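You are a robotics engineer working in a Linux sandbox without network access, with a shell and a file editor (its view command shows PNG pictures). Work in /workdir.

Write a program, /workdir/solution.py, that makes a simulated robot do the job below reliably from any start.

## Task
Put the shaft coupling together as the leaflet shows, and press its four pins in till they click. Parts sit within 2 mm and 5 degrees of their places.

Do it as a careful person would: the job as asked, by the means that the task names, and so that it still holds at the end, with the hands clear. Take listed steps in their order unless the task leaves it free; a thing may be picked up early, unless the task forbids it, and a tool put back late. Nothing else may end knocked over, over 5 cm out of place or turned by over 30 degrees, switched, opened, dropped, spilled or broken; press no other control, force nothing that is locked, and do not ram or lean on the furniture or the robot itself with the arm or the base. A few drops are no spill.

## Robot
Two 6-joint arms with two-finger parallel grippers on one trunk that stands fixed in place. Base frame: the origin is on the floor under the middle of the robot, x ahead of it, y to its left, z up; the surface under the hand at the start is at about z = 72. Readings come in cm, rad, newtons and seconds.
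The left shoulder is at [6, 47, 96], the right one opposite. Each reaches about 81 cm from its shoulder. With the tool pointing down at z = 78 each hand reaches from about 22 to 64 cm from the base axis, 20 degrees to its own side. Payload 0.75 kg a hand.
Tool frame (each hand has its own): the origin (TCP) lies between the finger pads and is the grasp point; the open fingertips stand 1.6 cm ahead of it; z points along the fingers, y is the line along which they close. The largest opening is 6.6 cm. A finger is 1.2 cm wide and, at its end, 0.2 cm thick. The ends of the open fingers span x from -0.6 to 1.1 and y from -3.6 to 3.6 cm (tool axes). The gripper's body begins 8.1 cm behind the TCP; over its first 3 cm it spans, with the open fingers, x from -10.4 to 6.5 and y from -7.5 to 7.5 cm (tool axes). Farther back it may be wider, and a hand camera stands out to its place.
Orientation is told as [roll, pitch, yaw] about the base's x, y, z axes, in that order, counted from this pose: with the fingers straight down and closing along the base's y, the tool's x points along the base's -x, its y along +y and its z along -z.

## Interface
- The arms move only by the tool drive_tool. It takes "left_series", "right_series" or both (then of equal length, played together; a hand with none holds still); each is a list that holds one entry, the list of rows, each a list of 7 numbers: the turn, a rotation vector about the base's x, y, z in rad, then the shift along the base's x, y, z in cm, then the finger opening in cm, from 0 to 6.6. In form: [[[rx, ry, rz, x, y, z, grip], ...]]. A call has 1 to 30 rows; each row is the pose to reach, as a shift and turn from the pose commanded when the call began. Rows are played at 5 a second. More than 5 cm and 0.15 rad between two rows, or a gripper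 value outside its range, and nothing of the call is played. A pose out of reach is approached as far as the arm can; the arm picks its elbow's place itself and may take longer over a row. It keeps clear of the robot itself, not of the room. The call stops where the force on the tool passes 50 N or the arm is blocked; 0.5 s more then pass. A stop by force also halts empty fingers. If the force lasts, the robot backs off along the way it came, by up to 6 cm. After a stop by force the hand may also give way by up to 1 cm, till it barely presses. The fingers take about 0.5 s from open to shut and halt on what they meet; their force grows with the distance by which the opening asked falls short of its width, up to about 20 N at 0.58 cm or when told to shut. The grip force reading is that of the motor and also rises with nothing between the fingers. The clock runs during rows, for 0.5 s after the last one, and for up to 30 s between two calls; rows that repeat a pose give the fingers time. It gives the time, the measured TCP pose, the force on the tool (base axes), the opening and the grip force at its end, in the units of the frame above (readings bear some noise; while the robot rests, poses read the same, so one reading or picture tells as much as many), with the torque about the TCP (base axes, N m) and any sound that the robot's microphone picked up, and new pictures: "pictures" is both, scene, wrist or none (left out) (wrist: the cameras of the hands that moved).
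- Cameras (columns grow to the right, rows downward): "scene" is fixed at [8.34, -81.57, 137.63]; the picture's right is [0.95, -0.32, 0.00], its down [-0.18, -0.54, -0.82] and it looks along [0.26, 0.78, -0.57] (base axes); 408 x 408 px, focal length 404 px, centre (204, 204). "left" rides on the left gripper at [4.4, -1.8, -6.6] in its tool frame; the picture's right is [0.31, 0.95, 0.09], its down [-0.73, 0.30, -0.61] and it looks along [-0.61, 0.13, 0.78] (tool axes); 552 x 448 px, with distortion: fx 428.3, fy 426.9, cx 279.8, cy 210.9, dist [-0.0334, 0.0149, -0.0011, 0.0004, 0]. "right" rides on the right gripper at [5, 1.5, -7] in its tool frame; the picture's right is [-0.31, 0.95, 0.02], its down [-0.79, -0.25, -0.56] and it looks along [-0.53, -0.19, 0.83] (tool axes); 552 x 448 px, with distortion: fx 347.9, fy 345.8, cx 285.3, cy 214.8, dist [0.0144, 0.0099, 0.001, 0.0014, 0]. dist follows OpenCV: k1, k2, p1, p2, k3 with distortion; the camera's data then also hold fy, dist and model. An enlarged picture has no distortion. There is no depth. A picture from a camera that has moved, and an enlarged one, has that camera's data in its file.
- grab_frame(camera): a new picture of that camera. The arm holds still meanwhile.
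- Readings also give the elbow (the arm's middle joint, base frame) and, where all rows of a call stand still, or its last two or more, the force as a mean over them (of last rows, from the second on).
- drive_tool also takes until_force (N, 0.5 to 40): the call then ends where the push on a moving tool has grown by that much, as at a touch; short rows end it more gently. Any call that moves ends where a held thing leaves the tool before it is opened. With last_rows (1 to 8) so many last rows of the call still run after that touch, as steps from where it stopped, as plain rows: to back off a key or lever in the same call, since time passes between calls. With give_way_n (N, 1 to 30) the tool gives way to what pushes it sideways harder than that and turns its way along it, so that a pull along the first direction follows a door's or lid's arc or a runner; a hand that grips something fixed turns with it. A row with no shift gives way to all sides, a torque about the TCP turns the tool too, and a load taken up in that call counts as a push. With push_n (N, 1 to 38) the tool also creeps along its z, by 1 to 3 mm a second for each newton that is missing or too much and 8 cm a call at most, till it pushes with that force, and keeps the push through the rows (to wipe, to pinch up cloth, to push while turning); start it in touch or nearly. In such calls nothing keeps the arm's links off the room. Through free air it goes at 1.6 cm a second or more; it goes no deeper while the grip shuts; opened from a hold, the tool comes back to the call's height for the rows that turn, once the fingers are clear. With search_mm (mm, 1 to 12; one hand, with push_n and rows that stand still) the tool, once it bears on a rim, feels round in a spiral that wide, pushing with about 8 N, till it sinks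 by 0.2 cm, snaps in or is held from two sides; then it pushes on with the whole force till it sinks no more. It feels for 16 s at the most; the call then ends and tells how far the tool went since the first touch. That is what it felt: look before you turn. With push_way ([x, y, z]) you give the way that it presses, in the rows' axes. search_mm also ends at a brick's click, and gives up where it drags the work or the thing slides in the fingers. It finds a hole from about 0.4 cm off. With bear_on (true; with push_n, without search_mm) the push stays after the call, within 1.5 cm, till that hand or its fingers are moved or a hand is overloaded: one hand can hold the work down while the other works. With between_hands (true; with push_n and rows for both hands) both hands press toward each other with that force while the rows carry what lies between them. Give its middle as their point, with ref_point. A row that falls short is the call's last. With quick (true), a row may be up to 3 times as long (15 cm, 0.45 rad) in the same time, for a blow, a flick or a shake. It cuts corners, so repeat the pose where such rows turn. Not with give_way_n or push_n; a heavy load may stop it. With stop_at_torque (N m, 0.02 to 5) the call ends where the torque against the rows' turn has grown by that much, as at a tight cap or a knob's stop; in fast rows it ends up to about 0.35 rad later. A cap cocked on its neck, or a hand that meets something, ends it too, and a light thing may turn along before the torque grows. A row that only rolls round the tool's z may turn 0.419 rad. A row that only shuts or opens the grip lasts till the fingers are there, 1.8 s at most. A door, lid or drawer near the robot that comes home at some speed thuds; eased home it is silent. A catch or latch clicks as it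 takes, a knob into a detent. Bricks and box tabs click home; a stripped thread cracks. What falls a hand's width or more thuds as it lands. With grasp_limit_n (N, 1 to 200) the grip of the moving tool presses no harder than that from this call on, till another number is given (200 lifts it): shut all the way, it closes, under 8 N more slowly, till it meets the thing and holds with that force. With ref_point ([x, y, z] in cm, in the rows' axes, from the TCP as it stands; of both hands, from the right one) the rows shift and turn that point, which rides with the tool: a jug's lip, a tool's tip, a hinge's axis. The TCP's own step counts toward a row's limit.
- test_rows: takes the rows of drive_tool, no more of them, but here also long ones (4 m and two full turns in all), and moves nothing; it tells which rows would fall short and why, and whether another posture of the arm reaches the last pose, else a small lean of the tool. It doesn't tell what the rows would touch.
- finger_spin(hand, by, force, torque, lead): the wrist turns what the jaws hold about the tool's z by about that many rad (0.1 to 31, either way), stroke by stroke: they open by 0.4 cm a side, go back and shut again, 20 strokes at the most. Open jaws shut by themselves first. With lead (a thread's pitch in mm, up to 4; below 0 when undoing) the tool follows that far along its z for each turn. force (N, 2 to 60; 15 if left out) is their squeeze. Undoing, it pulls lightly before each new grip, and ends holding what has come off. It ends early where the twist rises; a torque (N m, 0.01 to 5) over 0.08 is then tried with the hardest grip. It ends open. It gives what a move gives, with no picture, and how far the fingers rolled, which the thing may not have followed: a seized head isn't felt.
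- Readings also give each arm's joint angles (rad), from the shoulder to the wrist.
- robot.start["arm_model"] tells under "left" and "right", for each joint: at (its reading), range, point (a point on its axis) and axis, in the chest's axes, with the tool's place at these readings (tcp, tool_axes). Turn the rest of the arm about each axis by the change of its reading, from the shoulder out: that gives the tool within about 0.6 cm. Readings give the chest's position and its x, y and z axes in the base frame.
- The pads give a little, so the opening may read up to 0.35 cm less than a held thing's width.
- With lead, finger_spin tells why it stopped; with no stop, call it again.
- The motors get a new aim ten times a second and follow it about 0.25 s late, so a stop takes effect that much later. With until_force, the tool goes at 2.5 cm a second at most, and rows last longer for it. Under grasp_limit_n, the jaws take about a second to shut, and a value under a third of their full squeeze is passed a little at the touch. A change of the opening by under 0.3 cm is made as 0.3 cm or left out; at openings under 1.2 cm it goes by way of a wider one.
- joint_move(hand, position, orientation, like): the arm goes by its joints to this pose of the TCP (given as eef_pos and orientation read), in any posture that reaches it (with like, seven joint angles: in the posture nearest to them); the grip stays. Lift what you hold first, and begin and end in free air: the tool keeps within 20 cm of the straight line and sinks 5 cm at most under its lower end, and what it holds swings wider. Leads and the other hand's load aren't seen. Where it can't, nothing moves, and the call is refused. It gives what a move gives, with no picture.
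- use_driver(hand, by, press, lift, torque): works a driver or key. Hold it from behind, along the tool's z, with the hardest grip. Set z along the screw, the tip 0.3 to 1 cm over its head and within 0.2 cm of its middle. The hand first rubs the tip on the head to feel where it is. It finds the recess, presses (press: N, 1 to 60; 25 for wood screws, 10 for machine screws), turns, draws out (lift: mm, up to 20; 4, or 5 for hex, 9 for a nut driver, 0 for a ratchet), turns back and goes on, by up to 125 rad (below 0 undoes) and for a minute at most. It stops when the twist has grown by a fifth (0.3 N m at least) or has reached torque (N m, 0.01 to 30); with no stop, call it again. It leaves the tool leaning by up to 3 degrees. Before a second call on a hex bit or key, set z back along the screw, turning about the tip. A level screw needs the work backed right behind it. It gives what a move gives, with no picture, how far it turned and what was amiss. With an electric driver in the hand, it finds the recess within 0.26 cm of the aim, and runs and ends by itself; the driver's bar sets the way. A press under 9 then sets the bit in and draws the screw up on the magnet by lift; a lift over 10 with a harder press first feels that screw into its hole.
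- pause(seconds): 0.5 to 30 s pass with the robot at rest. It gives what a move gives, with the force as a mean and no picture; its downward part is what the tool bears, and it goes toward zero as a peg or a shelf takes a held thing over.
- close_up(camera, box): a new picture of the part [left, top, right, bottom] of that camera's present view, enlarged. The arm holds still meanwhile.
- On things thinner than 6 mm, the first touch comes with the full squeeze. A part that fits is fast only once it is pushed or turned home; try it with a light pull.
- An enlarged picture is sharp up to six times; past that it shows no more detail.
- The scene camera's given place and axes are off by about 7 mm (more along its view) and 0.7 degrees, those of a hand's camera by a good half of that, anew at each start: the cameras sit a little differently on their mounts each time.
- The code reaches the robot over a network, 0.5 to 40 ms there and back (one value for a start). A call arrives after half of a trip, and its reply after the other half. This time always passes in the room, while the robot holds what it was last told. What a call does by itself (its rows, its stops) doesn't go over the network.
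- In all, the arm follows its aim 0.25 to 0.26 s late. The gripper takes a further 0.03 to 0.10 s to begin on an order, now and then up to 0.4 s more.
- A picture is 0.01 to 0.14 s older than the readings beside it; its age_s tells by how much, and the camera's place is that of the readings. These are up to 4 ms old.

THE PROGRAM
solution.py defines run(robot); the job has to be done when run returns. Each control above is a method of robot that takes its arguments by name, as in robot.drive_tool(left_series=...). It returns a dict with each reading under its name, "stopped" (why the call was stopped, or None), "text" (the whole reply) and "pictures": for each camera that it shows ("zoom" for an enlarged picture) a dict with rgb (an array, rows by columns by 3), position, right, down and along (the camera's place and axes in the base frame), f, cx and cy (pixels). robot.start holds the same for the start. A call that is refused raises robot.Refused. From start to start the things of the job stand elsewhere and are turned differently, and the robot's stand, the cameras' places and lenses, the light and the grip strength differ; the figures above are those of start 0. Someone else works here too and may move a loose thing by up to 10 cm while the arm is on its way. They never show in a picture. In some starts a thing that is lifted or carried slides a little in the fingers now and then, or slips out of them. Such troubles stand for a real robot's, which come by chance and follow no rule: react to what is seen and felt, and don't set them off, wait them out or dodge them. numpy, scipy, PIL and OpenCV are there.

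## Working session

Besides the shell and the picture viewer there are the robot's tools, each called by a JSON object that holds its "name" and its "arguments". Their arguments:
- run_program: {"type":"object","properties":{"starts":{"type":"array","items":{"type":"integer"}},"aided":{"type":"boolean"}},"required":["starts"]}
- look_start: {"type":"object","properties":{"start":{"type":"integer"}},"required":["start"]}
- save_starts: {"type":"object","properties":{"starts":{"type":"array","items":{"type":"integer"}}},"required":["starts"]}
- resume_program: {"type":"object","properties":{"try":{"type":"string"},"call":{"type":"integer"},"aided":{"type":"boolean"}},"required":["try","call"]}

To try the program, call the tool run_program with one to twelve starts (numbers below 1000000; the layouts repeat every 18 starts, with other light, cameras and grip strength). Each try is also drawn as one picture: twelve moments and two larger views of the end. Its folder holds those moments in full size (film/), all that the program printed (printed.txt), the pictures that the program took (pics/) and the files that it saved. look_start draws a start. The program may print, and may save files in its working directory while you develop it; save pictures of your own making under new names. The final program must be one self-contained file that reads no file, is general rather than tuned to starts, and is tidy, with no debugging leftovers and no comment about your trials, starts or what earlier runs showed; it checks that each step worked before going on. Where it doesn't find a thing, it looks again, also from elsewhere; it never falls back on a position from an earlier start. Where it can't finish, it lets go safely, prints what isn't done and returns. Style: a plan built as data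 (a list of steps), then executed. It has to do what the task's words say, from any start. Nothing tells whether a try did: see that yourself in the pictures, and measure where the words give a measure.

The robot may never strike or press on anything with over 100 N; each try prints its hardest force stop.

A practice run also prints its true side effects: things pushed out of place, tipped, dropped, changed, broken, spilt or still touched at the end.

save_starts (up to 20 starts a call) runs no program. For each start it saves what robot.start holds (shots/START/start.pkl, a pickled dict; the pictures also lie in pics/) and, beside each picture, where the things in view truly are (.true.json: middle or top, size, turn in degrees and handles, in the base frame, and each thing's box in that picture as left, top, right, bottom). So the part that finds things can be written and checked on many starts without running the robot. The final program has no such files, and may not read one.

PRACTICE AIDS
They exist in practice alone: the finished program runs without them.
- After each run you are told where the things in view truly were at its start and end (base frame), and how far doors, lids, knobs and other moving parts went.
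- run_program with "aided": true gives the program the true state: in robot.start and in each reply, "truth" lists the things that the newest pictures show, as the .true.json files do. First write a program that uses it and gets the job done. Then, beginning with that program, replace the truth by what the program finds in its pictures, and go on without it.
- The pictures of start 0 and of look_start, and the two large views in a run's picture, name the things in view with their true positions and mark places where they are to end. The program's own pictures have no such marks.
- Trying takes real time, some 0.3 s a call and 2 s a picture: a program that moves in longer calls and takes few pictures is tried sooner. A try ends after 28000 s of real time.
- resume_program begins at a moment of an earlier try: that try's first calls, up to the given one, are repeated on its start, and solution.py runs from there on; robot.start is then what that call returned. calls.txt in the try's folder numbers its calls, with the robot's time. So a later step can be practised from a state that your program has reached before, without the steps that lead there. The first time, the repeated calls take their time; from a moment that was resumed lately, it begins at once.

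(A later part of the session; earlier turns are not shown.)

```bash
cd /workdir && cat src/g_job.py
```

```text
# ---------------------------------------------------------------- the job

@dataclass(frozen=True)
class Grasp:
    """Where a part is taken (cm over its foot), with what opening, and with which squeezes in turn (N)."""
    height: float
    opening: float
    squeezes: tuple


@dataclass(frozen=True)
class Fit:
    """How a small part goes into the four holes of a large one."""
    part: Shape
    base: Shape
    proud: float  # how far its top stands over the face when it is home
    entry: float  # how deep the fingers set it in before it is pressed
    swivel: float  # how far the hand may face away from the radius through the hole
    press_opening: float
    overshoot: float  # how far past its seat it is pressed unless it clicks


GRASPS = {BUSH: Grasp(1.15, 3.3, (4,)), PIN: Grasp(3.2, 3.2, (7, 200)),
          HUB: Grasp(2.3, WIDE_OPEN, (200,)), HALF: Grasp(5.6, 4.0, (200,))}
BUSHES = Fit(BUSH, HALF, proud=0.3, entry=0.3, swivel=0.9, press_opening=1.3, overshoot=0.2)
PINS = Fit(PIN, HUB, proud=1.2, entry=1.6, swivel=0.55, press_opening=0.0, overshoot=0.5)
HUB_SEAT = HALF_FACE + BUSHES.proud
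TRAY_FLOOR = 0.4
SEAT_TOLERANCE = 0.15
EASY_REACH = 56.0
LOOKOUTS = [vec(x, y, 0) for x in (38, 50, 26) for y in (4, 20, 36, -4, -20, -36)]


class Job:
    """The work on the coupling. A step's method returns True once it has seen that the step is done."""

    def __init__(self, robot):
        state = dict(robot.start)
        self.hands = [Hand(robot, side, state) for side in ("left", "right")]
        self.parked = set()
        self.table, self.table_doubt = 72.0, 2.4
        self.places = {}
        self.trays = []
        self.top = HALF

    # ---- moving about

    @property
    def clear(self):
        """The height at which things pass over the coupling."""
        return self.table + HUB_SEAT + HUB.height + 1.5

    def travel(self, hand, goal):
        """Take one hand to a pose, with the other one out of its way."""
        for other in self.hands:
            if other is not hand:
                self.park(other)
        self.parked.discard(hand)
        hand.travel(goal, self.clear + (GRASPS[hand.load.shape].height if hand.load else 0))

    def park(self, hand):
        if hand not in self.parked:
            hand.travel(hand_at(vec(30, 0.85 * hand.chain.shoulder[1], self.table + 26)), self.clear)
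            self.parked.add(hand)

    def hover(self, hand, point, height, yaw, pitch):
        """Bring the fingertips to a height over a point, and as far back as the camera needs to see it."""
        back = 0.45 * max(height - 3, 0) + np.tan(pitch) * height
        self.travel(hand, hand_at(point + UP * height - back * heading(yaw), yaw, pitch))

    def nearest_hand(self, point):
        return min(self.hands, key=lambda hand: norm(point - hand.chain.shoulder))

    # ---- finding things

    def in_reach(self, pose):
        return norm((pose.p - self.nearest_hand(pose.p).chain.shoulder)[:2]) < 72 and pose.p[0] < 64

    def foot_height(self, shape):
        return self.table + (0 if shape is HALF else HUB_SEAT if shape is self.top else TRAY_FLOOR)

    def scan(self, spot, shapes):
        """Look down at a spot on the table; notes and returns those of the shapes that are found there."""
        hand, target = self.nearest_hand(spot), vec(*spot[:2], self.table)
        eye = vec(np.clip(target[0] - 8, 22, 27), target[1], self.table + 36)
        pose = hand_at(eye, 0, np.arctan2(target[0] - eye[0], 36) + 0.05 + np.arcsin(hand.lens.pose.axis[0]))
        self.travel(hand, pose.moved(eye - pose(hand.lens.pose.p)))
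        hand.grip(WIDE_OPEN)
        view = hand.view()
        hand.check_lens(view)
        found = []
        for shape in shapes:
            hidden = view.cover(*hand.hulls(0.3))
            if shape.redness and self.top in self.places:
                hidden |= view.cover(np.vstack(self.top.hulls(self.places[self.top], 1.0)))
            for guess in list(filter(self.in_reach, candidates(view, hidden, shape, self.foot_height(shape))))[:4]:
                level = hand.level
                pose = hand.spot(shape, guess, 1.2, 2.5, least=0.68 if shape.redness else 0.5)
                if pose and self.in_reach(pose) and abs(pose.p[2] - guess.p[2]) < self.table_doubt:
                    self.places[shape] = pose
                    found.append(shape)
                    hand.placed(view)
                    if shape.redness:
                        self.trays.append(tray_outline(view, hidden, pose.p))
                    break
                hand.level = level
        return found

    def search(self, shape):
        """Find a part, beginning where one was last seen."""
        spots = LOOKOUTS
        if shape in self.places:
            last = self.places[shape].p
            spots = [last] + sorted(LOOKOUTS, key=lambda spot: norm((spot - last)[:2]))
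        if not any(self.scan(spot, [shape]) for spot in spots):
            raise Setback(f"no {shape.name} is to be found")
        return self.places[shape]

    def close_in(self, hand, shape):
        """Hover over a part with open fingers and see where it is; looks for it anew if it has been moved."""
        for _ in range(3):
            guess = self.places[shape]
            yaw, top = hand.outward(guess.p), guess(UP * shape.face)
            self.hover(hand, top, self.clear + 1.5 - top[2], yaw, hand.least_pitch(top - 3 * heading(yaw), yaw))
            hand.grip(WIDE_OPEN)
            pose = hand.spot(shape, guess, 2.2, 1.5)
            if pose:
                self.places[shape] = pose
                return pose
            self.search(shape)
        raise Setback(f"the {shape.name} cannot be made out from close by")

    def empty_holes(self, hand, fit):
        base = self.close_in(hand, fit.base)
        filled = filled_holes(hand.placed(hand.last_view), base, fit.base.face, fit.part.radius - 0.25,
                              fit.proud + np.arange(0, 1.7, 0.1))
        log("filled", filled, true_state(hand.state))  # DEBUG
        return [hole for hole in range(4) if hole not in filled]

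    # ---- handling things

    def take(self, hand, shape, yaw, pitch):
        """Close the fingers on a part that has just been seen from close by."""
        grasp, pose = GRASPS[shape], self.places[shape]
        hand.slide(hand_at(pose(UP * (shape.height + 2.5)), yaw, pitch), pace=2.0)
        hand.go(hand_at(pose(UP * (shape.height + 0.8)), yaw, pitch))
        pose = hand.see(shape, pose, 1.0)
        hand.grip(grasp.opening)
        hand.go(hand_at(pose(UP * (shape.height + 0.4)), yaw, pitch))
        hand.settle(hand_at(pose(UP * grasp.height), yaw, pitch), within=0.1)
        hand.load = Load(shape, hand.tool.inverse @ pose, pose, hand.level)
        for squeeze in grasp.squeezes:
            hand.grip(0, squeeze)
        log("took", shape.name, hand.width, hand.load.seat.p, hand.load.seat.axis)  # DEBUG
        hand.check_width()

    def release(self, hand):
        """Let go and draw the fingers off."""
        hand.relax()
        shape, hand.load = hand.load.shape, None
        hand.grip(min(hand.width + 1.1, WIDE_OPEN))
        if shape is HUB:
            hand.trim = np.zeros(6)
        hand.slide(hand.tool.moved(UP * (shape.height - GRASPS[shape].height + 1.0)), pace=0.5)

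    def put_back(self, hand):
        """Stand a held part where it was taken from."""
        load = hand.load
        if hand.width < 0.6:
            hand.load = None
            return
        hand.level = load.level
        goal = load.origin @ load.seat.inverse
        if load.shape is not self.top and norm(goal.p - hand.tool.p) > 0.5:
            self.travel(hand, goal.moved(UP * 2.5))
            hand.go(goal.moved(UP * 0.4))
            hand.go(goal.moved(UP * 0.4))
            hand.slide(goal.moved(-UP * 0.1))
        self.release(hand)

    def mouth(self, fit, hole, height=0.0):
        """The point at a height over a hole."""
        return self.places[fit.base](hole_offset(hole) + UP * (fit.base.face + height))

    def stance(self, hand, fit, hole, spare=1.5):
        """The yaw and pitch with which a hand can work at a hole."""
        point = self.mouth(fit, hole, fit.part.height)
        off_radius = wrap(hand.outward(point) - bearing(point - self.places[fit.base].p), np.pi)
        yaw = hand.outward(point) - off_radius + np.clip(off_radius, -fit.swivel, fit.swivel)
        return yaw, hand.least_pitch(point, yaw, spare)

    def approach(self, hand, fit, hole, yaw, pitch, overhang=0.0):
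        """Go to where the whole base is in view on the way to a hole, and see it afresh."""
        height = fit.base.height - fit.base.face + overhang + 1.5
        self.hover(hand, (self.mouth(fit, hole) + self.places[fit.base](UP * fit.base.face)) / 2, height, yaw, pitch)
        self.places[fit.base] = hand.see(fit.base, self.places[fit.base], 1.5)

    def insert(self, hand, fit, hole, yaw, pitch):
        """Set the held part into a hole, as deep as it goes lightly."""
        def over(height):
            return hand.carrying(self.mouth(fit, hole, height), yaw, pitch)

        self.approach(hand, fit, hole, yaw, pitch, GRASPS[fit.part].height)
        hand.go(over(4.0))
        for _ in range(3):
            hand.slide(over(1.0), pace=1.0)
            hand.go(over(0.9))
            hand.check_load()
            self.places[fit.base] = hand.see(fit.base, self.places[fit.base], 0.5)
            hand.settle(over(0.2), hand.load.seat.p)
            hand.slide(over(-fit.entry), -2 * UP, 0.12, start=over(0.2))
            depth = self.mouth(fit, hole)[2] - hand.tool(hand.load.seat.p)[2]
            log("inserted", depth, true_state(hand.state))  # DEBUG
            if depth > 0.4 * fit.entry:
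                self.release(hand)
                return
        raise Setback(f"the {fit.part.name} does not enter its hole")

    def press(self, hand, fit, hole):
        """Press the part in a hole with the fingertips, ever harder; tells whether it has gone home."""
        def at(z):
            return hand_at(self.mouth(fit, hole, z + 0.55 * np.sin(pitch)), yaw, pitch)

        yaw, pitch = self.stance(hand, fit, hole, spare=0.8)
        height = fit.part.height - fit.entry
        hand.grip(4.5)
        self.approach(hand, fit, hole, yaw, pitch)
        hand.go(at(4.0))
        hand.go(at(height + 0.9))
        self.places[fit.base] = hand.see(fit.base, self.places[fit.base], 0.5)
        hand.grip(fit.press_opening)
        hand.settle(at(height + 0.45))
        hand.slide(at(height - 0.1), start=at(height + 0.45))
        force, clicks = 3.0, hand.clicks
        while force < 33 and hand.clicks == clicks:
            before = (hand.tool(TIP) - at(0)(TIP))[2]
            hand.slide(at(before - 0.25), -force * UP)
            *drift, height = hand.tool(TIP) - at(0)(TIP)
            log("press", force, vec(*drift, height), true_state(hand.state))  # DEBUG
            if height < fit.proud - fit.overshoot or norm(drift) > 0.6:
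                break
            if before - height < 0.15:
                force += 4.0 if force < 15 else 2.5
        hand.relax()
        hand.slide(hand.tool.moved(UP * 3), pace=1.0)
        log("pressed", hole, np.degrees(pitch), force, vec(*drift, height), hand.clicks - clicks, true_state(hand.state))  # DEBUG
        return hand.clicks > clicks or height < fit.proud + SEAT_TOLERANCE

    def work_spot(self, gain):
        """A place that both hands reach and to which the coupling can slide straight without meeting a tray."""
        def depth_in(corners, points):
            hull = cv2.convexHull(corners[:, :2].astype(np.float32))
            return np.array([cv2.pointPolygonTest(hull, (float(x), float(y)), True) for x, y, _ in points])

        def stretch(point):
            return max(EASY_REACH, *(norm((point - hand.chain.shoulder)[:2]) for hand in self.hands))

        here = self.places[self.top].p
        known_table = np.vstack([*self.trays, here + HALF.radius * CIRCLE])
        spots = [here + vec(x, y, 0) for x in range(-24, 12) for y in range(-20, 21)]
        for spot in sorted(spots, key=lambda spot: stretch(spot) + 0.15 * norm(spot - here)):
            path = np.linspace(here, spot, 12)
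            gaps = [-depth_in(tray, path) for tray in self.trays]
            if depth_in(known_table, [spot])[0] > 1.5 and all(gap.min() >= min(gap[0], 5.0) for gap in gaps):
                return spot if stretch(spot) < stretch(here) - gain else None
        return None

    def drag(self, hand, shift):
        """Slide what the fingers hold over the table, pulling only as hard as it takes."""
        start, way, pull = hand.tool, unit(shift), 2.0
        for _ in range(30):
            done = (hand.tool.p - start.p) @ way
            if done > norm(shift) - 0.7:
                break
            stride = min(2.5, norm(shift) - done)
            hand.slide(start.moved((done + stride) * way), pull * way, 0.5, start=start.moved(done * way))
            lag = done + stride - (hand.tool.p - start.p) @ way
            log("drag", pull, lag, twist(start, hand.tool), true_state(hand.state))  # DEBUG
            pull = np.clip(pull + 0.6 * lag, 0, 16)

    # ---- steps

    def survey(self):
        for spot in LOOKOUTS[:6]:
            self.scan(spot, [shape for shape in (HALF, HUB, BUSH, PIN) if shape.redness or shape not in self.places])
        for shape in (HALF, HUB, BUSH, PIN):
            if shape not in self.places:
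                self.search(shape)
        self.table = np.median([pose.p[2] - self.foot_height(shape) + self.table for shape, pose in self.places.items()])
        self.table_doubt = 1.3
        log("table", self.table, trays=(self.trays, self.places))  # DEBUG
        return True

    def bring_near(self, gain=1.5):
        """Slide the coupling half to where both hands reach it, if that brings it `gain` cm nearer."""
        if self.top is not HALF or self.work_spot(gain) is None:
            return True
        hand = self.nearest_hand(self.places[HALF].p)
        here = self.close_in(hand, HALF).p
        spot = self.work_spot(0.0)
        log("work spot", here, spot)  # DEBUG
        if spot is None:
            return True
        yaw = hand.outward(here)
        self.take(hand, HALF, yaw, max(hand.least_pitch(end + UP * HALF.height, yaw) for end in (here, spot)))
        self.drag(hand, spot - here)
        self.places[HALF] = Pose((hand.tool @ hand.load.seat).p)
        self.release(hand)
        return norm(self.places[HALF].p - spot) < 2

    def set_in(self, fit, count):
        """Fetch a part and set it into a hole, unless `count` holes are filled already."""
        hand = self.nearest_hand(self.places[fit.part].p)
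        empty = self.empty_holes(hand, fit)
        if 4 - len(empty) >= count:
            return True
        if self.top is HALF and self.work_spot(3.5) is not None:
            self.bring_near()
            empty = self.empty_holes(hand, fit)
        stances = {hole: self.stance(hand, fit, hole) for hole in empty}
        hole = max(empty, key=lambda hole: norm(self.mouth(fit, hole) - hand.chain.shoulder))
        (yaw, pitch), level = stances[hole], hand.level
        if self.nearest_hand(self.search(fit.part).p) is not hand:
            return False
        part = self.close_in(hand, fit.part)
        pitch = max(pitch, hand.least_pitch(part(UP * fit.part.height), hand.outward(part.p)))
        log("stance", hole, np.degrees([yaw, pitch]))  # DEBUG
        self.take(hand, fit.part, hand.outward(part.p), pitch)
        hand.level = level
        self.insert(hand, fit, hole, yaw, pitch)
        return 5 - len(empty) >= count

    def press_home(self, fit):
        hand = self.nearest_hand(self.places[fit.base].p)
        if self.empty_holes(hand, fit):
            self.set_in(fit, 4)
            return False
        return all([self.press(hand, fit, hole) for hole in range(4)])

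    def mount_hub(self):
        hand = self.nearest_hand(self.places[HUB].p)
        hub = self.close_in(hand, HUB)
        pitch = hand.least_pitch(hub(UP * HUB.height), hand.outward(hub.p) + QUARTER / 2)
        half = self.close_in(hand, HALF)
        if self.work_spot(3.5) is not None:
            self.bring_near()
            half = self.close_in(hand, HALF)
        yaw = hand.outward(half.p)
        pitch = max(pitch, hand.least_pitch(half(UP * (HALF.height + HUB.height)), yaw))
        hand.settle(hand_at(half(UP * (HALF.height + GRASPS[HUB].height + 0.3)), yaw, pitch), within=0.2)
        half = self.places[HALF] = hand.see(HALF, half)
        level = hand.level
        hub = self.close_in(hand, HUB)
        spin = hand.outward(hub.p) - yaw
        spin += wrap(bearing(hub.R[:, 0]) - bearing(half.R[:, 0]) - spin, QUARTER)
        self.take(hand, HUB, yaw + spin, pitch)
        hand.check_load()
        hand.level = level
        quarters = np.round((bearing(hand.load.origin.R[:, 0]) - spin - bearing(half.R[:, 0])) / QUARTER)

        def over(height):
            return half @ Pose(UP * height, turn(UP * quarters * QUARTER)) @ hand.load.seat.inverse

        self.travel(hand, over(HALF.height + 3))
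        hand.go(over(HALF.height + 1.5))
        hand.go(over(HALF.height + 1))
        hand.check_load()
        hand.settle(over(HALF.height + 0.3), hand.load.seat.p)
        hand.slide(over(HUB_SEAT - 0.1), pace=0.12, start=over(HALF.height + 0.3))
        short = half.inverse((hand.tool @ hand.load.seat).p)[2] - HUB_SEAT
        log("hub short", short, true_state(hand.state))  # DEBUG
        if short > 1.5:
            raise Setback("the hub does not go onto the shaft")
        self.places[HUB], self.top = hand.tool @ hand.load.seat, HUB
        self.release(hand)
        hub = self.places[HUB] = hand.see(HUB, self.places[HUB])
        log("hub on half", half.inverse(hub.p), np.degrees(wrap(bearing(hub.R[:, 0]) - bearing(half.R[:, 0]), QUARTER)), true_state(hand.state))  # DEBUG
        return True

    def clear_hands(self):
        for hand in self.hands:
            self.park(hand)
        return True

    def recover(self):
        """After a setback: stop pushing and stand what is held back in its place."""
        for hand in self.hands:
            if norm(hand.force):
                hand.relax()
            if hand.load:
                self.put_back(hand)


@dataclass(frozen=True)
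class Step:
    aim: str
    action: object
    arguments: tuple = ()


PLAN = [
    Step("find the parts", Job.survey),
    Step("bring the coupling half within reach of both hands", Job.bring_near),
    *(Step(f"set bush {count} into the coupling half", Job.set_in, (BUSHES, count)) for count in (1, 2, 3, 4)),
    Step("press the bushes home", Job.press_home, (BUSHES,)),
    Step("put the hub on the shaft, its holes over the bushes", Job.mount_hub),
    *(Step(f"set pin {count} into the hub", Job.set_in, (PINS, count)) for count in (1, 2, 3, 4)),
    Step("press the pins in till they click", Job.press_home, (PINS,)),
    Step("take the hands away", Job.clear_hands),
]


def run(robot):
    job = Job(robot)
    for index, step in enumerate(PLAN):
        for _ in range(7):
            log("=====", step.aim)  # DEBUG
            try:
                job.recover()
                if step.action(job, *step.arguments):
                    break
            except (Setback, robot.Refused) as trouble:
                print(f"{step.aim}: {trouble}")
                log("SETBACK", trouble, true_state(job.hands[0].state))  # DEBUG
        else:
            print("Not done:", "; ".join(step.aim for step in PLAN[index:]))
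            return
    print("clicks", sum(h.clicks for h in job.hands), "time", job.hands[0].state["time"])  # DEBUG
```

```bash
cd /workdir && cat src/a_geometry.py src/b_shapes.py src/f_hand.py
```

```text
from dataclasses import dataclass, field

import cv2
import numpy as np
from scipy import ndimage
from scipy.spatial.transform import Rotation

# ---------------------------------------------------------------- geometry

UP = np.array([0.0, 0.0, 1.0])
FINGERS_DOWN = np.diag([-1.0, 1.0, -1.0])
QUARTER = np.pi / 2
norm = np.linalg.norm


def vec(*values):
    return np.array(values, float)


def unit(v):
    return v / np.maximum(norm(v, axis=-1, keepdims=True), 1e-12)


def turn(rotvec):
    return Rotation.from_rotvec(rotvec).as_matrix()


def rotvec_of(matrix):
    return Rotation.from_matrix(matrix).as_rotvec()


def swing(a, b):
    """The shortest rotation vector that takes direction a to direction b."""
    axis = np.cross(a, b)
    return unit(axis) * np.arctan2(norm(axis), a @ b)


def wrap(angle, period=2 * np.pi):
    return (angle + period / 2) % period - period / 2


def bearing(v):
    return np.arctan2(v[1], v[0])


def heading(angle):
    return np.stack([np.cos(angle), np.sin(angle), np.zeros_like(angle)], axis=-1)


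CIRCLE = heading(np.linspace(0, 2 * np.pi, 32, endpoint=False))


@dataclass
class Pose:
    """A rigid transform; `a @ b` chains two of them, `a(points)` applies one."""
    p: np.ndarray
    R: np.ndarray = field(default_factory=lambda: np.eye(3))

    def __call__(self, points):
        return np.asarray(points) @ self.R.T + self.p

    def __matmul__(self, other):
        return Pose(self(other.p), self.R @ other.R)

    @property
    def inverse(self):
        return Pose(-self.p @ self.R, self.R.T)

    @property
    def axis(self):
        return self.R[:, 2]

    def moved(self, shift, rotvec=(0, 0, 0)):
        return Pose(self.p + shift, turn(rotvec) @ self.R)


class View:
    """A picture without distortion, and the pose of the camera that took it."""

    def __init__(self, picture, frame=None):
        axes = np.column_stack([picture["right"], picture["down"], picture["along"]])
        self.pose = Pose(np.array(picture["position"], float), Rotation.from_matrix(axes).as_matrix())
        if frame is not None:
            self.pose = frame @ self.pose
        self.focal = vec(picture["f"], picture.get("fy", picture["f"]))
        self.centre = vec(picture["cx"], picture["cy"]) - 0.5
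        self.rgb = np.ascontiguousarray(picture["rgb"], np.uint8)
        if picture.get("dist") is not None:
            lens = np.diag([*self.focal, 1.0])
            lens[:2, 2] = self.centre
            maps = cv2.initUndistortRectifyMap(lens, np.array(picture["dist"], float), None, lens,
                                               self.rgb.shape[1::-1], cv2.CV_32FC1)
            self.rgb = cv2.remap(self.rgb, *maps, cv2.INTER_CUBIC, borderMode=cv2.BORDER_REPLICATE)
        self.size = vec(*self.rgb.shape[1::-1])
        self.tone = cv2.GaussianBlur(np.log(self.rgb.astype(np.float32) + 40), (0, 0), 0.8)

    def depth(self, points):
        return self.pose.inverse(points)[..., 2]

    def project(self, points):
        local = self.pose.inverse(points)
        return local[..., :2] / np.maximum(local[..., 2:], 0.05) * self.focal + self.centre

    def ray(self, pixels):
        flat = (np.asarray(pixels) - self.centre) / self.focal
        return unit(np.concatenate([flat, np.ones_like(flat[..., :1])], axis=-1) @ self.pose.R.T)

    def at_height(self, pixels, z):
        ray = self.ray(pixels)
        return self.pose.p + ray * (z - self.pose.p[2]) / np.minimum(ray[..., 2:], -1e-3)

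    def shows(self, pixels, margin=3):
        return np.all((pixels >= margin) & (pixels <= self.size - 1 - margin), axis=-1)

    def scale(self, point):
        """Pixels per cm at a point."""
        return self.focal[0] / max(self.depth(point), 0.05)

    def cover(self, *point_sets):
        """The mask of what the convex hulls of these point sets cover."""
        mask = np.zeros(self.rgb.shape[:2], np.uint8)
        for points in point_sets:
            pixels = np.clip(self.project(points), -2e4, 2e4)
            cv2.fillConvexPoly(mask, cv2.convexHull(np.round(pixels).astype(np.int32)), 1)
        return mask > 0


def sample(image, pixels):
    """Bilinear samples of an image at a two-dimensional array of pixel positions."""
    return cv2.remap(image, pixels.astype(np.float32), None, cv2.INTER_LINEAR, borderMode=cv2.BORDER_REPLICATE)


# ---------------------------------------------------------------- shapes (cm)

HOLE_CIRCLE = 3.5
HALF_FACE = 4.6
HUB_FACE = 1.2
PIN_SHANK = 2.8
TIP = vec(0.25, 0.0, 1.6)  # midway between the fingertips, in the tool frame


def hole_offset(index):
    return HOLE_CIRCLE * heading(index * QUARTER)


class Shape:
    """A turned part on its foot, as (height, radius) profiles of its outside, its bore and its four holes."""

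    def __init__(self, name, outside, bore=(), holes=(), redness=None):
        self.name, self.redness = name, redness
        self.outside, self.bore, self.holes = (np.array(x, float).reshape(-1, 2) for x in (outside, bore, holes))
        self.height = self.outside[-1, 0]
        self.face = self.holes[-1, 0] if len(holes) else self.height
        self.radius = self.outside[:, 1].max()
        self.grip_width = 2 * self.outside[-2, 1]
        self.middle = UP * 0.6 * self.height
        self.extent = np.hypot(self.radius, 0.35 * self.height)

    def contains(self, points, skin=0.012):
        z, r = points[..., 2], np.hypot(points[..., 0], points[..., 1])
        below, above = (np.interp(z + dz, *self.outside.T, left=0, right=0) for dz in (-skin, skin))
        inside = r < np.minimum(below, above) - skin
        if len(self.bore):
            inside &= r > np.interp(z, *self.bore.T, left=-1) + skin
        if len(self.holes):
            x, y = np.abs(points[..., 0]), np.abs(points[..., 1])
            off_hole = np.hypot(np.maximum(x, y) - HOLE_CIRCLE, np.minimum(x, y))
            inside &= off_hole > np.interp(z, *self.holes.T, left=-1) + skin
        return inside

    def edges(self, eye, spacing, with_holes=True):
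        """Points and tangents of the edges seen from `eye`, in the part's own frame."""
        rings = [(UP * z, r) for z, r in [*self.outside, *self.bore]]
        if with_holes:
            rings += [(hole_offset(k) + UP * z, r) for k in range(4) for z, r in self.holes[1:]]
        points, tangents = [], []
        for centre, r in rings:
            angles = np.linspace(0, 2 * np.pi, int(np.clip(2 * np.pi * r / spacing, 16, 100)), endpoint=False)
            points.append(centre + r * heading(angles))
            tangents.append(heading(angles + QUARTER))
        for (z0, r), (z1, r1) in zip(self.outside, self.outside[1:]):
            if r == r1 and norm(eye[:2]) > 1.1 * r:
                heights = np.linspace(z0, z1, max(4, int(0.5 * (z1 - z0) / spacing)))[1:-1, None]
                for side in (1, -1):
                    points.append(r * heading(bearing(eye) + side * np.arccos(r / norm(eye[:2]))) + heights * UP)
                    tangents.append(np.ones_like(heights) * UP)
        points, tangents = np.vstack(points), np.vstack(tangents)
        steps = np.r_[0.06:0.6:0.06, 0.6:2 * self.extent:0.2][:, None]
        seen = ~self.contains(points[:, None] + unit(eye - points)[:, None] * steps).any(axis=1)
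        return points[seen], tangents[seen]

    def hulls(self, pose, margin=0.08):
        """Convex point sets that together enclose the part."""
        return [pose(np.vstack([(r + margin) * CIRCLE + UP * z for z in (z0 - 2 * margin, z1 + 2 * margin)]))
                for (z0, r), (z1, r1) in zip(self.outside, self.outside[1:]) if r == r1]


HALF = Shape("coupling half",
             outside=[(0, 3.4), (2.4, 3.4), (2.4, 5.07), (HALF_FACE, 5.07), (HALF_FACE, 0.9), (7.4, 0.9), (7.6, 0.7)],
             holes=[(2.8, 1.03), (4.5, 1.03), (HALF_FACE, 1.13)])
HUB = Shape("hub",
            outside=[(0, 5.08), (1.1, 5.08), (HUB_FACE, 4.99), (HUB_FACE, 1.9), (3.9, 1.9), (4.0, 1.8)],
            bore=[(0, 0.93), (3.9, 0.93), (4.0, 1.03)],
            holes=[(0, 0.53), (1.08, 0.53), (HUB_FACE, 0.65)])
BUSH = Shape("bush",
             outside=[(0, 0.88), (0.12, 1.0), (1.68, 1.0), (1.8, 0.88)],
             bore=[(0, 0.65), (0.12, 0.53), (1.68, 0.53), (1.8, 0.65)],
             redness=(0.36, 1.2))
PIN = Shape("pin",
            outside=[(0, 0.38), (0.12, 0.5), (PIN_SHANK, 0.5), (PIN_SHANK, 0.8), (3.88, 0.8), (4.0, 0.68)],
            redness=(-0.3, 0.44))


class Fingers:
    """The two wedge-shaped fingers at an opening, in the tool frame."""
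    middle = TIP
    holes = ()

    def __init__(self, opening):
        self.opening = opening

    def corners(self, side, back):
        """Inner near, inner far, outer near and outer far corner, `back` cm behind the tip."""
        near, far = 0.75 + 0.197 * back, -0.24 - 0.357 * back
        inner, outer = self.opening / 2 + 0.1 * back, self.opening / 2 + 0.153 + 0.45 * back
        return np.array([(x, side * y, TIP[2] - back) for y in (inner, outer) for x in (near, far)])

    def edges(self, eye, spacing, with_holes=True):
        """The outline of the tips for a camera that looks between them."""
        points, tangents = [], []
        for side in (1, -1):
            tip, root = self.corners(side, 0.0), self.corners(side, 2.2)
            for a, b, count in ((root[1], tip[1], 20), (tip[1], tip[0], 16), (tip[0], tip[2], 2), (tip[2], root[2], 20)):
                points.append(np.linspace(a, b, count + 2)[1:-1])
                tangents.append(np.tile(side * unit(b - a), (count, 1)))
        return np.vstack(points), np.vstack(tangents)

    def hulls(self, pose, margin=0.08):
        grow = margin * np.array([(1, -1, 1), (-1, -1, 1), (1, 1, 1), (-1, 1, 1)])
        return [pose(np.vstack([self.corners(side, back) + grow * (1, side, 1) for back in (0.0, 6.0)]))
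                for side in (1, -1)]


# ---------------------------------------------------------------- hands

@dataclass
class Load:
    """A part in the fingers: how it sits in the tool frame, where it stood, and the level found there."""
    shape: Shape
    seat: Pose
    origin: Pose
    level: np.ndarray


class Hand(Arm):
    """An arm with its camera and what its fingers hold."""

    def __init__(self, robot, side, state):
        super().__init__(robot, side, state)
        self.lens = View(robot.grab_frame(camera=side)["pictures"][side], self.reading.inverse)
        self.lens_score = 0.5
        self.last_view = self.load = None

    def view(self, point=None, radius=None):
        """A new picture: whole, or enlarged round a point."""
        if point is None:
            picture = self.robot.grab_frame(camera=self.side)["pictures"][self.side]
        else:
            local = self.tool.inverse(point)
            half = np.clip(radius * self.lens.scale(local) / self.lens.size[1], 1 / 12, 0.49) * self.lens.size
            middle = np.clip(self.lens.project(local), half, self.lens.size - half)
            box = np.round([*(middle - half), *(middle + half)]).astype(int).tolist()
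            picture = self.robot.close_up(camera=self.side, box=box)["pictures"]["zoom"]
        return self.placed(View(picture))

    def placed(self, view):
        view.pose = self.tool @ self.lens.pose
        return view

    def hulls(self, margin=0.08):
        """The fingers and their load, which hide what lies behind them."""
        load = self.load.shape.hulls(self.tool @ self.load.seat) if self.load else []
        return Fingers(self.width).hulls(self.tool, margin) + load

    def check_lens(self, view):
        """Learn from the open fingertips in a picture how the camera sits."""
        if self.lens_score < 0.92:
            pose, score = match(view, Fingers(self.width), self.tool, view.cover(), 1.3, 1.3, tilt=0.006)
            log("lens", self.side, round(score, 2), (self.tool.inverse @ pose).p)  # DEBUG
            if score > self.lens_score:
                self.lens.pose, self.lens_score = pose.inverse @ view.pose, score
                self.placed(view)

    def spot(self, shape, guess, across, along, least=0.42):
        """The pose of an upright part near a guess, or None. What it shows of the vertical levels the readings."""
        view = self.last_view = self.view(guess(shape.middle), 1.15 * shape.extent + across)
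        hidden = view.cover(*self.hulls())
        if across > 0.5:
            pose, score = match(view, shape, guess, hidden, across, along, spin=True)
        else:
            pose, score = refine(view, shape, guess, hidden, across / 2, 0.012)
        lean = swing(pose.axis, UP)
        log("spot", shape.name, round(score, 2), pose.p, "off", pose.p - guess.p, "lean", np.degrees(lean[:2]), pic=(view, shape, pose))  # DEBUG
        if score < least or norm(lean) > 0.22:
            return None
        seen = self.tool.inverse @ pose
        self.level = turn(lean) @ self.level
        return self.tool @ seen

    def see(self, shape, guess, doubt=0.6):
        """The pose of a part that should be within `doubt` cm of a guess."""
        pose = self.spot(shape, guess, doubt, doubt) or self.spot(shape, guess, doubt + 1, doubt)
        if pose is None:
            raise Setback(f"the {shape.name} is not where it was")
        return pose

    def check_width(self):
        if abs(self.width - self.load.shape.grip_width) > 0.55:
            raise Setback(f"the {self.load.shape.name} is not in the fingers")

    def check_load(self):
        """See how the held part sits in the fingers now."""
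        self.check_width()
        shape, guess = self.load.shape, self.tool @ self.load.seat
        view = self.view(guess(shape.middle), 1.15 * shape.extent + 0.8)
        hidden = view.cover(*Fingers(self.width).hulls(self.tool))
        pose, score = match(view, shape, guess, hidden, 0.4, 0.3)
        log("load", shape.name, round(score, 2), (self.tool.inverse @ pose).p, (self.tool.inverse @ pose).axis, self.width, pic=(view, shape, pose))  # DEBUG
        if score < 0.3:
            raise Setback(f"the {shape.name} sits badly in the fingers")
        self.load.seat = self.tool.inverse @ pose

    def carrying(self, foot, yaw, pitch):
        """The tool pose that holds the load upright with its foot at a point."""
        R = hand_at(foot, yaw, pitch).R
        R = turn(swing(R @ self.load.seat.axis, UP)) @ R
        return Pose(foot - R @ self.load.seat.p, R)

    def least_pitch(self, tip, yaw, spare=1.5):
        """How far the fingers must point forward to work at a place with reach to spare."""
        pitches = np.arange(0, 0.8, 0.02)
        return next((pitch for pitch in pitches if self.spare_reach(hand_at(tip, yaw, pitch)) > spare), pitches[-1])
```

```bash
cd /workdir && cat src/c_vision.py src/d_chain.py debug.py lg.sh
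```

```text
# ---------------------------------------------------------------- vision

def outline(view, shape, pose, gap, with_holes=True):
    """Visible edge points of a posed shape: in its own frame, in pixels, and their normals in the picture."""
    spacing = max(0.08, gap / view.scale(pose(shape.middle)))
    points, tangents = shape.edges(pose.inverse(view.pose.p), spacing, with_holes)
    pixels = view.project(pose(points))
    along = unit(view.project(pose(points + 0.01 * tangents)) - pixels)
    return points, pixels, np.column_stack([along[:, 1], -along[:, 0]])


def edge_peaks(view, pixels, normals, reach):
    """Offsets and strengths (0 to 1) of the clearest picture edges along each normal."""
    offsets = np.arange(-reach - 2, reach + 3)
    line = pixels[:, None] + normals[:, None] * offsets[:, None]
    along = np.column_stack([-normals[:, 1], normals[:, 0]])[:, None]
    profile = np.mean([sample(view.tone, line + k * along) for k in range(-2, 3)], axis=0)
    slope = norm(profile[:, 2:] - profile[:, :-2], axis=2) / 2
    grain = np.clip(np.percentile(slope, 35), 0.001, 0.008)
    before, here, after = slope[:, :-2], slope[:, 1:-1], slope[:, 2:]
    is_peak = (here > before) & (here >= after) & (here > 2.5 * grain)
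    place = offsets[2:-2] + is_peak * 0.5 * (before - after) / np.minimum(before - 2 * here + after, -1e-9)
    strength = is_peak * here ** 2 / (here ** 2 + (5 * grain) ** 2)
    best = np.argsort(-strength, axis=1)[:, :6]
    return np.take_along_axis(place, best, axis=1), np.take_along_axis(strength, best, axis=1)


def refine(view, shape, pose, hidden, shift=0.25, tilt=0.04):
    """Fit a shape's edges to the picture from a near guess; gives the pose and the share of edges found."""
    rng = np.random.default_rng(0)
    pivot = Pose(shape.middle)
    score = 0.0
    for shrink, starts in ((1.0, 40), (0.4, 20), (0.2, 1), (0.1, 1)):
        points, pixels, normals = outline(view, shape, pose, 7)
        usable = view.shows(pixels)
        usable[usable] = ~hidden[pixels[usable, 1].astype(int), pixels[usable, 0].astype(int)]
        if usable.sum() < max(25, 0.1 * len(usable)):
            return pose, 0.0
        points, pixels, normals = points[usable], pixels[usable], normals[usable]

        def nudged(step, pose=pose):
            return (pose @ pivot).moved(step[:3], step[3:]) @ pivot.inverse

        jacobian = np.column_stack([((view.project(nudged(1e-4 * e)(points)) - pixels) * normals).sum(axis=1) / 1e-4
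                                    for e in np.eye(6)])
        prior = shrink * np.repeat([shift, tilt], 3)
        spread = np.sqrt(np.mean(jacobian ** 2 @ prior ** 2))
        place, strength = edge_peaks(view, pixels, normals, int(np.clip(2 * spread, 8, 70)))
        steps = rng.normal(size=(starts, 6)) * prior
        steps[0] = 0
        for width in np.geomspace(max(0.6 * spread, 1.5), max(0.08 * spread, 1.0), 10):
            miss = place - (steps @ jacobian.T)[..., None]
            match = strength * np.exp(-0.5 * (miss / width) ** 2)
            weight = match.max(axis=2)
            pull = weight * (match * miss).sum(axis=2) / (match.sum(axis=2) + 1e-9)
            normal = (jacobian.T * weight[:, None]) @ jacobian + np.diag((width / prior) ** 2)
            steps += 1.3 * np.linalg.solve(normal, (pull @ jacobian)[..., None])[..., 0]
        best = weight.mean(axis=1).argmax()
        pose, score = nudged(steps[best]), weight[best].mean()
    return pose, score


def edge_field(tone, hidden, blur):
    """The direction of a picture's edges as doubled-angle vectors, smeared by `blur` pixels."""
    tone = cv2.GaussianBlur(tone, (0, 0), 0.8)
    gx, gy = (cv2.Sobel(tone, cv2.CV_32F, *order, scale=1 / 8) for order in ((1, 0), (0, 1)))
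    xx, yy, xy = (gx * gx).sum(axis=2), (gy * gy).sum(axis=2), (gx * gy).sum(axis=2)
    weight = ~hidden / (xx + yy + np.clip(12 * np.median(xx + yy), 1e-4, 1e-3))
    field_ = cv2.GaussianBlur(np.dstack([(xx - yy) * weight, 2 * xy * weight]).astype(np.float32), (0, 0), blur)
    field_[[0, -1]] = field_[:, [0, -1]] = 0
    return field_


def agreement(field_, pixels, normals):
    """How well each row of edge pixels lies along the picture's edges."""
    doubled = np.column_stack([normals[:, 0] ** 2 - normals[:, 1] ** 2, 2 * normals[:, 0] * normals[:, 1]])
    return np.einsum("mnk,nk->m", sample(field_, pixels), doubled) / len(normals)


def sweep(view, field_, shape, guess, across, along):
    """The best match of a shape within `across` cm beside and `along` cm along the line of sight to a guess."""
    middle = guess(shape.middle)
    sight = unit(middle - view.pose.p)
    points, _, normals = outline(view, shape, guess, 14, with_holes=False)
    reach = across * view.scale(middle)
    ticks = np.linspace(-reach, reach, 2 * int(np.clip(reach / 2, 2, 30)) + 1)
    slides = np.stack(np.meshgrid(ticks, ticks), axis=-1).reshape(-1, 2).astype(np.float32)
    found = []
    for farther in np.linspace(-along, along, 7):
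        pose = guess.moved(farther * sight)
        scores = agreement(field_, view.project(pose(points)).astype(np.float32) + slides[:, None], normals)
        ray = view.ray(view.project(middle) + slides[scores.argmax()])
        found.append((scores.max(), pose.moved(norm(pose(shape.middle) - view.pose.p) * (ray - sight))))
    return max(found, key=lambda entry: entry[0])


def best_spin(view, field_, shape, pose):
    """Turn a pose about its own axis until the four holes lie on those in the picture."""
    def score(candidate):
        _, pixels, normals = outline(view, shape, candidate, 14)
        return agreement(field_, pixels[None], normals)[0]

    return max((pose.moved(0, pose.axis * angle) for angle in np.radians(np.arange(-45, 45, 3))), key=score)


def match(view, shape, guess, hidden, across, along, spin=False, tilt=0.04):
    """Search round a guess, then fit; gives the pose and the share of edges found."""
    if view.depth(guess(shape.middle)) < 3:
        return guess, 0.0
    scale = view.scale(guess(shape.middle))
    field_ = edge_field(view.tone, hidden, np.clip(across * scale / 40, 1.5, 5))
    pose = sweep(view, field_, shape, guess, across, along)[1]
    pose = sweep(view, field_, shape, pose, across / 4, along / 2)[1]
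    if spin and len(shape.holes):
        pose = best_spin(view, field_, shape, pose)
    return refine(view, shape, pose, hidden, np.clip(8 / scale, 0.12, 0.5), tilt)


def warmth(tone):
    """Above zero for orange and brass, below it for blue."""
    return tone[..., 0] - tone[..., 2]


def discs(view, hidden, z, radius):
    """The centres of the clearest level circles of a radius at a height."""
    cell = 0.15
    ticks = np.arange(-33, 33, cell)
    plane = view.at_height(view.centre, z) + np.stack(np.meshgrid(ticks, ticks, 0), axis=-1)[:, :, 0]
    pixels = view.project(plane)
    unseen = ~view.shows(pixels) | (sample(hidden.astype(np.float32), pixels) > 0)
    field_ = edge_field(sample(view.tone, pixels), unseen, 1.5)
    y, x = cell * np.mgrid[-40:41, -40:41]
    ring = np.abs(np.hypot(x, y) - radius) < cell
    score = sum(cv2.filter2D(field_[..., k], -1, ring * wave(2 * np.arctan2(y, x)) / ring.sum())
                for k, wave in enumerate((np.cos, np.sin)))
    peaks = (score == ndimage.maximum_filter(score, 41)) & (score > 0.3)
    return list(plane[peaks][np.argsort(-score[peaks])[:3]])


def warm_spots(view, hidden, z, redness):
    """The centres of the small warm patches whose hue lies in a range, taken to be at a height."""
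    labels = ndimage.label((warmth(view.tone) > 0.3) & ~hidden)[0]
    spots = []
    for index, box in enumerate(ndimage.find_objects(labels), 1):
        patch = labels[box] == index
        spot = view.at_height(np.argwhere(patch).mean(axis=0)[::-1] + (box[1].start, box[0].start), z)
        red, green, blue = view.tone[box][patch].mean(axis=0)
        if 0.6 < patch.sum() / view.scale(spot) ** 2 < 10 and redness[0] < (red - green) / (red - blue) < redness[1]:
            spots.append(spot)
    return spots


def tone_round(view, centre, radius):
    """The usual colour on a level circle."""
    return np.median(sample(view.tone, view.project(centre + radius * CIRCLE)[None])[0], axis=0)


def candidates(view, hidden, shape, foot):
    """Where a shape may stand with its foot at about a height, the likeliest place first."""
    if shape.redness:
        top = 0.7 * shape.height
        spots = sorted(warm_spots(view, hidden, foot + top, shape.redness),
                       key=lambda spot: norm(view.project(spot) - view.centre))
    else:
        top = shape.face
        spots = [spot for spot in discs(view, hidden, foot + top, shape.radius)
                 if (warmth(tone_round(view, spot, 2.2)) < -0.26) == (shape is HALF)]
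    return [Pose(spot - UP * top) for spot in spots]


def tray_outline(view, hidden, spot):
    """The corners of what the picture shows of the tray under a spot."""
    tray, table = tone_round(view, spot, 2.5), np.median(view.tone[~hidden], axis=0)
    alike = (norm(view.tone - tray, axis=2) < 0.5 * norm(table - tray)) & ~hidden
    labels = ndimage.label(ndimage.binary_opening(alike, iterations=2))[0]
    votes = np.bincount(labels[view.cover(spot + 3 * CIRCLE)], minlength=2)
    pixels = np.vstack([np.argwhere(labels == votes[1:].argmax() + 1)[:, ::-1], view.project(spot + 2 * CIRCLE)])
    return view.at_height(cv2.convexHull(pixels.astype(np.float32))[:, 0], spot[2])


def filled_holes(view, base, face, ring, heights):
    """The holes of a base over which a ring, at one of the heights, has the warm colour of a bush or a pin."""
    plain = max(warmth(tone_round(view, base(UP * face), 4.8)), 0)

    def warm_share(hole):
        rings = base(hole_offset(hole) + ring * CIRCLE + UP * (face + heights[:, None, None]))
        return np.mean(warmth(sample(view.tone, view.project(rings))) > plain + 0.12, axis=1).max()

    log("warm", [warm_share(hole) for hole in range(4)])  # DEBUG
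    return [hole for hole in range(4) if warm_share(hole) > 0.5]


# ---------------------------------------------------------------- arms

def twist(start, end):
    """Shift and rotation vector that take one pose to another."""
    return np.r_[end.p - start.p, rotvec_of(end.R @ start.R.T)]


class Chain:
    """The kinematics of one arm."""

    def __init__(self, model, chest):
        self.used = norm(model["axis"], axis=1) > 0.5
        self.home = np.array(model["at"])[self.used]
        self.limits = np.array(model["range"])[self.used]
        self.points = np.array(model["point"])[self.used] + chest
        self.axes = unit(np.array(model["axis"])[self.used])
        self.tool = Pose(model["tcp"] + chest, Rotation.from_matrix(np.transpose(model["tool_axes"])).as_matrix())
        self.shoulder, elbow, wrist = self.points[[1, 2, 4]]
        self.length = norm(elbow - self.shoulder) + norm(wrist - elbow)
        self.hand_length = norm(self.tool.p - wrist)

    def forward(self, q):
        """The tool's pose and its Jacobian."""
        frame, axes, points = Pose(np.zeros(3)), [], []
        for axis, point, rotation in zip(self.axes, self.points, turn(self.axes * (q - self.home)[:, None])):
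            axes.append(frame.R @ axis)
            points.append(frame(point))
            frame = frame @ Pose(point - rotation @ point, rotation)
        tool = frame @ self.tool
        return tool, np.hstack([np.cross(axes, tool.p - points), axes]).T

    def solve(self, goal, q):
        """The joint angles near q that bring the tool as close to the goal as the arm allows."""
        for _ in range(25):
            tool, jacobian = self.forward(q)
            step = np.linalg.solve(jacobian.T @ jacobian + 1e-3 * np.eye(6), jacobian.T @ twist(tool, goal))
            q = np.clip(q + step / max(1.0, np.abs(step).max() / 0.25), *self.limits.T)
            if np.abs(step).max() < 1e-5:
                break
        return q

    def span(self, tool):
        """From the shoulder to the wrist."""
        return tool.p - self.hand_length * tool.axis - self.shoulder

    def spare_reach(self, tool):
        return self.length - norm(self.span(tool))

    def within_reach(self, tool):
        return tool.moved(unit(self.span(tool)) * min(self.spare_reach(tool) - 0.2, 0))


np.set_printoptions(precision=2, suppress=True, linewidth=250)
_LOG = open("log.txt", "w"); _N = [0, 0.0]; _TRUTH = {}
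def _fmt(x):
    if isinstance(x, (float, np.floating)): return f"{x:.2f}"
    if isinstance(x, list): return "[" + " ".join(_fmt(y) for y in x) + "]"
    return str(x)
def log(*a, pic=None, trays=None):
    print(_N[0], *[_fmt(x) for x in a], file=_LOG, flush=True)
    import pickle
    if pic:
        v, sh, p = pic
        with open("fits.pkl", "ab") as f: pickle.dump((_N[0], a[0], sh.name, v.pose.p, v.pose.R, v.focal, v.centre, p.p, p.R, _HANDS[0].tool.p, _HANDS[0].tool.R, _HANDS[0].width), f)
    if trays:
        pickle.dump((trays[0], {k.name: v.p for k, v in trays[1].items()}), open("trays.pkl", "wb"))
def true_state(st):
    T = st.get("truth")
    if not T: return ""
    H = [t for t in T if t["name"] == "coupling half"]
    if not H: return "T?"
    c = vec(*H[0]["centre"]); out = [f"T half{H[0]['centre']}/{H[0]['yaw']:.0f}/{H[0]['tilt']}"]
    for t in T:
        if t["name"] in ("rubber bush", "coupling pin", "coupling hub") and norm(vec(*t["centre"])[:2] - c[:2]) < 7:
            d = vec(*t["centre"]) - c
            out.append(f"{t['name'][-4:].strip()} r{norm(d[:2]):.1f} z{d[2] - {'ush': .2, 'pin': 1.5, 'hub': 3.1}[t['name'][-3:]]:+.1f} t{t['tilt']}" + (f" y{(t['yaw'] - H[0]['yaw'] + 45) % 90 - 45:.0f}" if "hub" in t["name"] else ""))
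    return "; ".join(out)
_HANDS = [None]
_view = Hand.view
def _view2(self, *a, **k):
    _HANDS[0] = self
    return _view(self, *a, **k)
Hand.view = _view2
class _Counted:
    def __init__(self, robot): self._r = robot
    def __getattr__(self, name):
        x = getattr(self._r, name)
        if name in ("start", "Refused"): return x
        def call(**k):
            r = x(**k); _N[0] += 1
            return r
        return call
_run = run
def run(robot):
    import time; t = time.time()
    _run(_Counted(robot)); print(true_state(_HANDS[0].state)); print("calls", _N[0], "real", round(time.time() - t), "cpu", round(time.process_time()))
#!/bin/bash
# lg.sh run from-pattern nlines [grep -v pattern]
sed -n "/$2/,\$p" runs/$1/log.txt | sed -E 's/; bush r3\.[3-7] z[-+]0\.[01] t[0-2]//g; s/coupling //; s/  +/ /g; s/\[ /[/g' | grep -Ev "${4:-^$}" | cut -c1-190 | head -$3
```

```bash
cd /workdir && ls runs | tail -20; for r in 021_start13 021_start0; do echo == $r; grep -E "inserted|filled|took|load|stance" runs/$r/log.txt | sed -E 's/coupling //; s/  +/ /g; s/\[ /[/g' | cut -c1-170 | head -24; done
```

```text
017_start60
017_start63
017_start64
017_start65
017_start67
017_start68
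018_start1
019_start13
019_start2
019_start5
019_start6
020_start0
020_start13
020_start15
020_start3
020_start5
020_start6
021_start0
021_start13
021_start6
== 021_start13
49 took half 1.77 [0.19 0.06 7.22] [0. -0. -1.]
66 filled [] T half[28.3, -9.4, 75.9]/-9/0
73 stance 3 [-68.21 14.9 ]
80 took bush 1.84 [0.48 0.09 2.69] [-0.26 -0. -0.97]
88 load bush 0.67 [0.22 0.02 2.85] [-0.21 -0. -0.98] 1.84
92 inserted 0.46 T half[28.3, -9.4, 75.9]/-9/0; bush r3.4 z+1.3 t4
100 filled [3] T half[28.3, -9.4, 75.9]/-9/0; bush r3.6 z+1.0 t24
107 stance 2 [-91.55 9.17]
114 took bush 1.85 [0.36 0.03 2.77] [-0.15 -0. -0.99]
122 load bush 0.64 [0.18 0.02 3.01] [-0.12 -0. -0.99] 1.85
128 inserted 0.42 T half[28.3, -9.4, 75.9]/-9/0; bush r3.2 z+1.4 t7; bush r3.6 z+1.0 t24
136 filled [2 3] T half[28.4, -9.4, 75.9]/-9/0; bush r3.6 z+1.0 t35; bush r3.6 z+1.0 t24
146 stance 0 [-91.46 3.44]
154 took bush 1.85 [0.27 -0.05 2.73] [-0.06 0. -1. ]
162 load bush 0.49 [0.32 0.03 2.83] [-0.06 -0.01 -1. ] 1.85
167 inserted 0.41 T half[28.4, -9.4, 75.9]/-9/0; bush r3.6 z+1.0 t35; bush r3.6 z+1.0 t24; bush r3.5 z+1.3 t0
175 filled [0 2 3] T half[28.4, -9.4, 75.9]/-9/0; bush r3.6 z+1.0 t35; bush r3.6 z+1.0 t24; bush r3.4 z+1.2 t4
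182 stance 1 [-70.04 0. ]
189 took bush 1.84 [0.21 0.06 2.72] [-0. -0. -1.]
197 load bush 0.56 [0.32 -0.03 2.75] [-0. 0.01 -1. ] 1.84
204 inserted 0.27 T half[28.4, -9.4, 75.9]/-9/0; bush r3.6 z+1.0 t35; bush r3.6 z+1.0 t24; bush r3.4 z+1.2 t4; bush r3.6 z+1.3 t1
214 filled [0 1 2 3] T half[28.4, -9.4, 75.9]/-9/0; bush r3.6 z+1.0 t35; bush r3.6 z+1.0 t24; bush r3.4 z+1.2 t4; bush r3.6 z+0.8 t2
323 filled [0 1 2 3] T half[28.3, -9.4, 75.9]/-9/0; bush r3.5 z+1.0 t36; bush r3.6 z+1.0 t28; bush r3.4 z-0.1 t0; bush r3.6 z-0.1 t0
414 filled [0 1 2 3] T half[28.2, -9.4, 75.9]/-10/0; bush r3.3 z+1.0 t37; bush r3.6 z+1.0 t35; bush r3.6 z-0.1 t0; bush r3.5 z-0.1 t0
== 021_start0
49 filled [] T half[32.0, -2.9, 75.8]/-50/0
56 stance 1 [61.1 0. ]
63 took bush 1.84 [0.24 -0.03 2.72] [0. 0. -1.]
71 load bush 0.46 [0.33 0.07 2.72] [0. -0.06 -1. ] 1.73
77 inserted 0.37 T half[32.0, -2.9, 75.8]/-50/0; bush r3.4 z+1.3 t4
85 filled [1] T half[32.0, -2.9, 75.8]/-50/0; bush r3.4 z+1.2 t14
92 stance 0 [41.28 0. ]
102 filled [1] T half[32.0, -2.9, 75.8]/-50/0; bush r3.4 z+1.2 t14
109 stance 0 [41.42 0. ]
116 took bush 1.77 [0.21 0.04 2.71] [-0. -0. -1.]
124 load bush 0.44 [0.02 0.05 2.7 ] [0.02 -0.06 -1. ] 1.75
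128 inserted 0.36 T half[32.0, -2.9, 75.8]/-50/0; bush r3.4 z+1.3 t4; bush r3.4 z+1.2 t14
136 filled [0 1] T half[31.9, -3.0, 75.8]/-50/0; bush r3.5 z+1.3 t4; bush r3.5 z+1.2 t14
143 stance 2 [40.98 0. ]
150 took bush 1.75 [0.26 0.01 2.79] [-0. -0. -1.]
158 load bush 0.43 [0.35 0.02 2.8 ] [0. -0.04 -1. ] 1.75
161 inserted 0.32 T half[31.9, -3.0, 75.8]/-50/0; bush r3.5 z+1.3 t4; bush r3.5 z+1.3 t3; bush r3.5 z+1.2 t14
169 filled [0 1 2] T half[31.9, -3.0, 75.8]/-51/0; bush r3.5 z+1.3 t4; bush r3.5 z+1.3 t3; bush r3.5 z+1.2 t14
176 stance 3 [58.42 0. ]
186 filled [0 1 2] T half[31.9, -3.0, 75.8]/-51/0; bush r3.5 z+1.3 t4; bush r3.5 z+1.3 t3; bush r3.5 z+1.2 t14
193 stance 3 [58.5 0. ]
203 filled [0 1 2] T half[31.9, -3.0, 75.8]/-51/0; bush r3.5 z+1.3 t4; bush r3.5 z+1.3 t3; bush r3.5 z+1.2 t14
210 stance 3 [58.46 0. ]
220 filled [0 1 2] T half[31.9, -3.0, 75.8]/-51/0; bush r3.5 z+1.3 t4; bush r3.5 z+1.3 t3; bush r3.5 z+1.2 t14
```

```bash
cd /workdir && cat runs/021_start13/calls.txt | sed -n 95,135p | cut -c1-200; ls runs/021_start13 runs/021_start13/film | head -40
```

```text
95 96.0 s drive_tool
96 97.1 s drive_tool
97 98.5 s drive_tool
98 99.3 s joint_move
99 100.6 s drive_tool
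100 100.7 s close_up
101 104.1 s drive_tool
102 104.8 s joint_move
103 104.8 s grab_frame
104 104.9 s close_up
105 107.3 s drive_tool
106 108.1 s joint_move
107 108.1 s close_up
108 109.8 s drive_tool
109 110.6 s joint_move
110 110.6 s close_up
111 112.1 s drive_tool
112 112.8 s joint_move
113 113.6 s joint_move
114 115.8 s drive_tool
115 117.3 s drive_tool
116 120.4 s drive_tool
117 121.2 s joint_move
118 121.2 s close_up
119 122.5 s joint_move
120 124.0 s drive_tool
121 124.8 s joint_move
122 124.8 s close_up
123 124.9 s close_up
124 125.8 s joint_move
125 126.5 s joint_move
126 127.3 s joint_move
127 128.0 s joint_move
128 129.8 s drive_tool
129 130.9 s drive_tool
130 132.2 s drive_tool
131 133.8 s drive_tool
132 134.9 s drive_tool
133 136.5 s drive_tool
134 137.2 s joint_move
135 138.6 s drive_tool
runs/021_start13:
calls.txt
film
film.png
fits.pkl
log.txt
pics
printed.txt
solution.py
trays.pkl

runs/021_start13/film:
00_0s.png
01_35s.png
02_72s.png
03_110s.png
04_153s.png
05_216s.png
06_267s.png
07_368s.png
08_505s.png
09_622s.png
10_730s.png
11_831s.png
```

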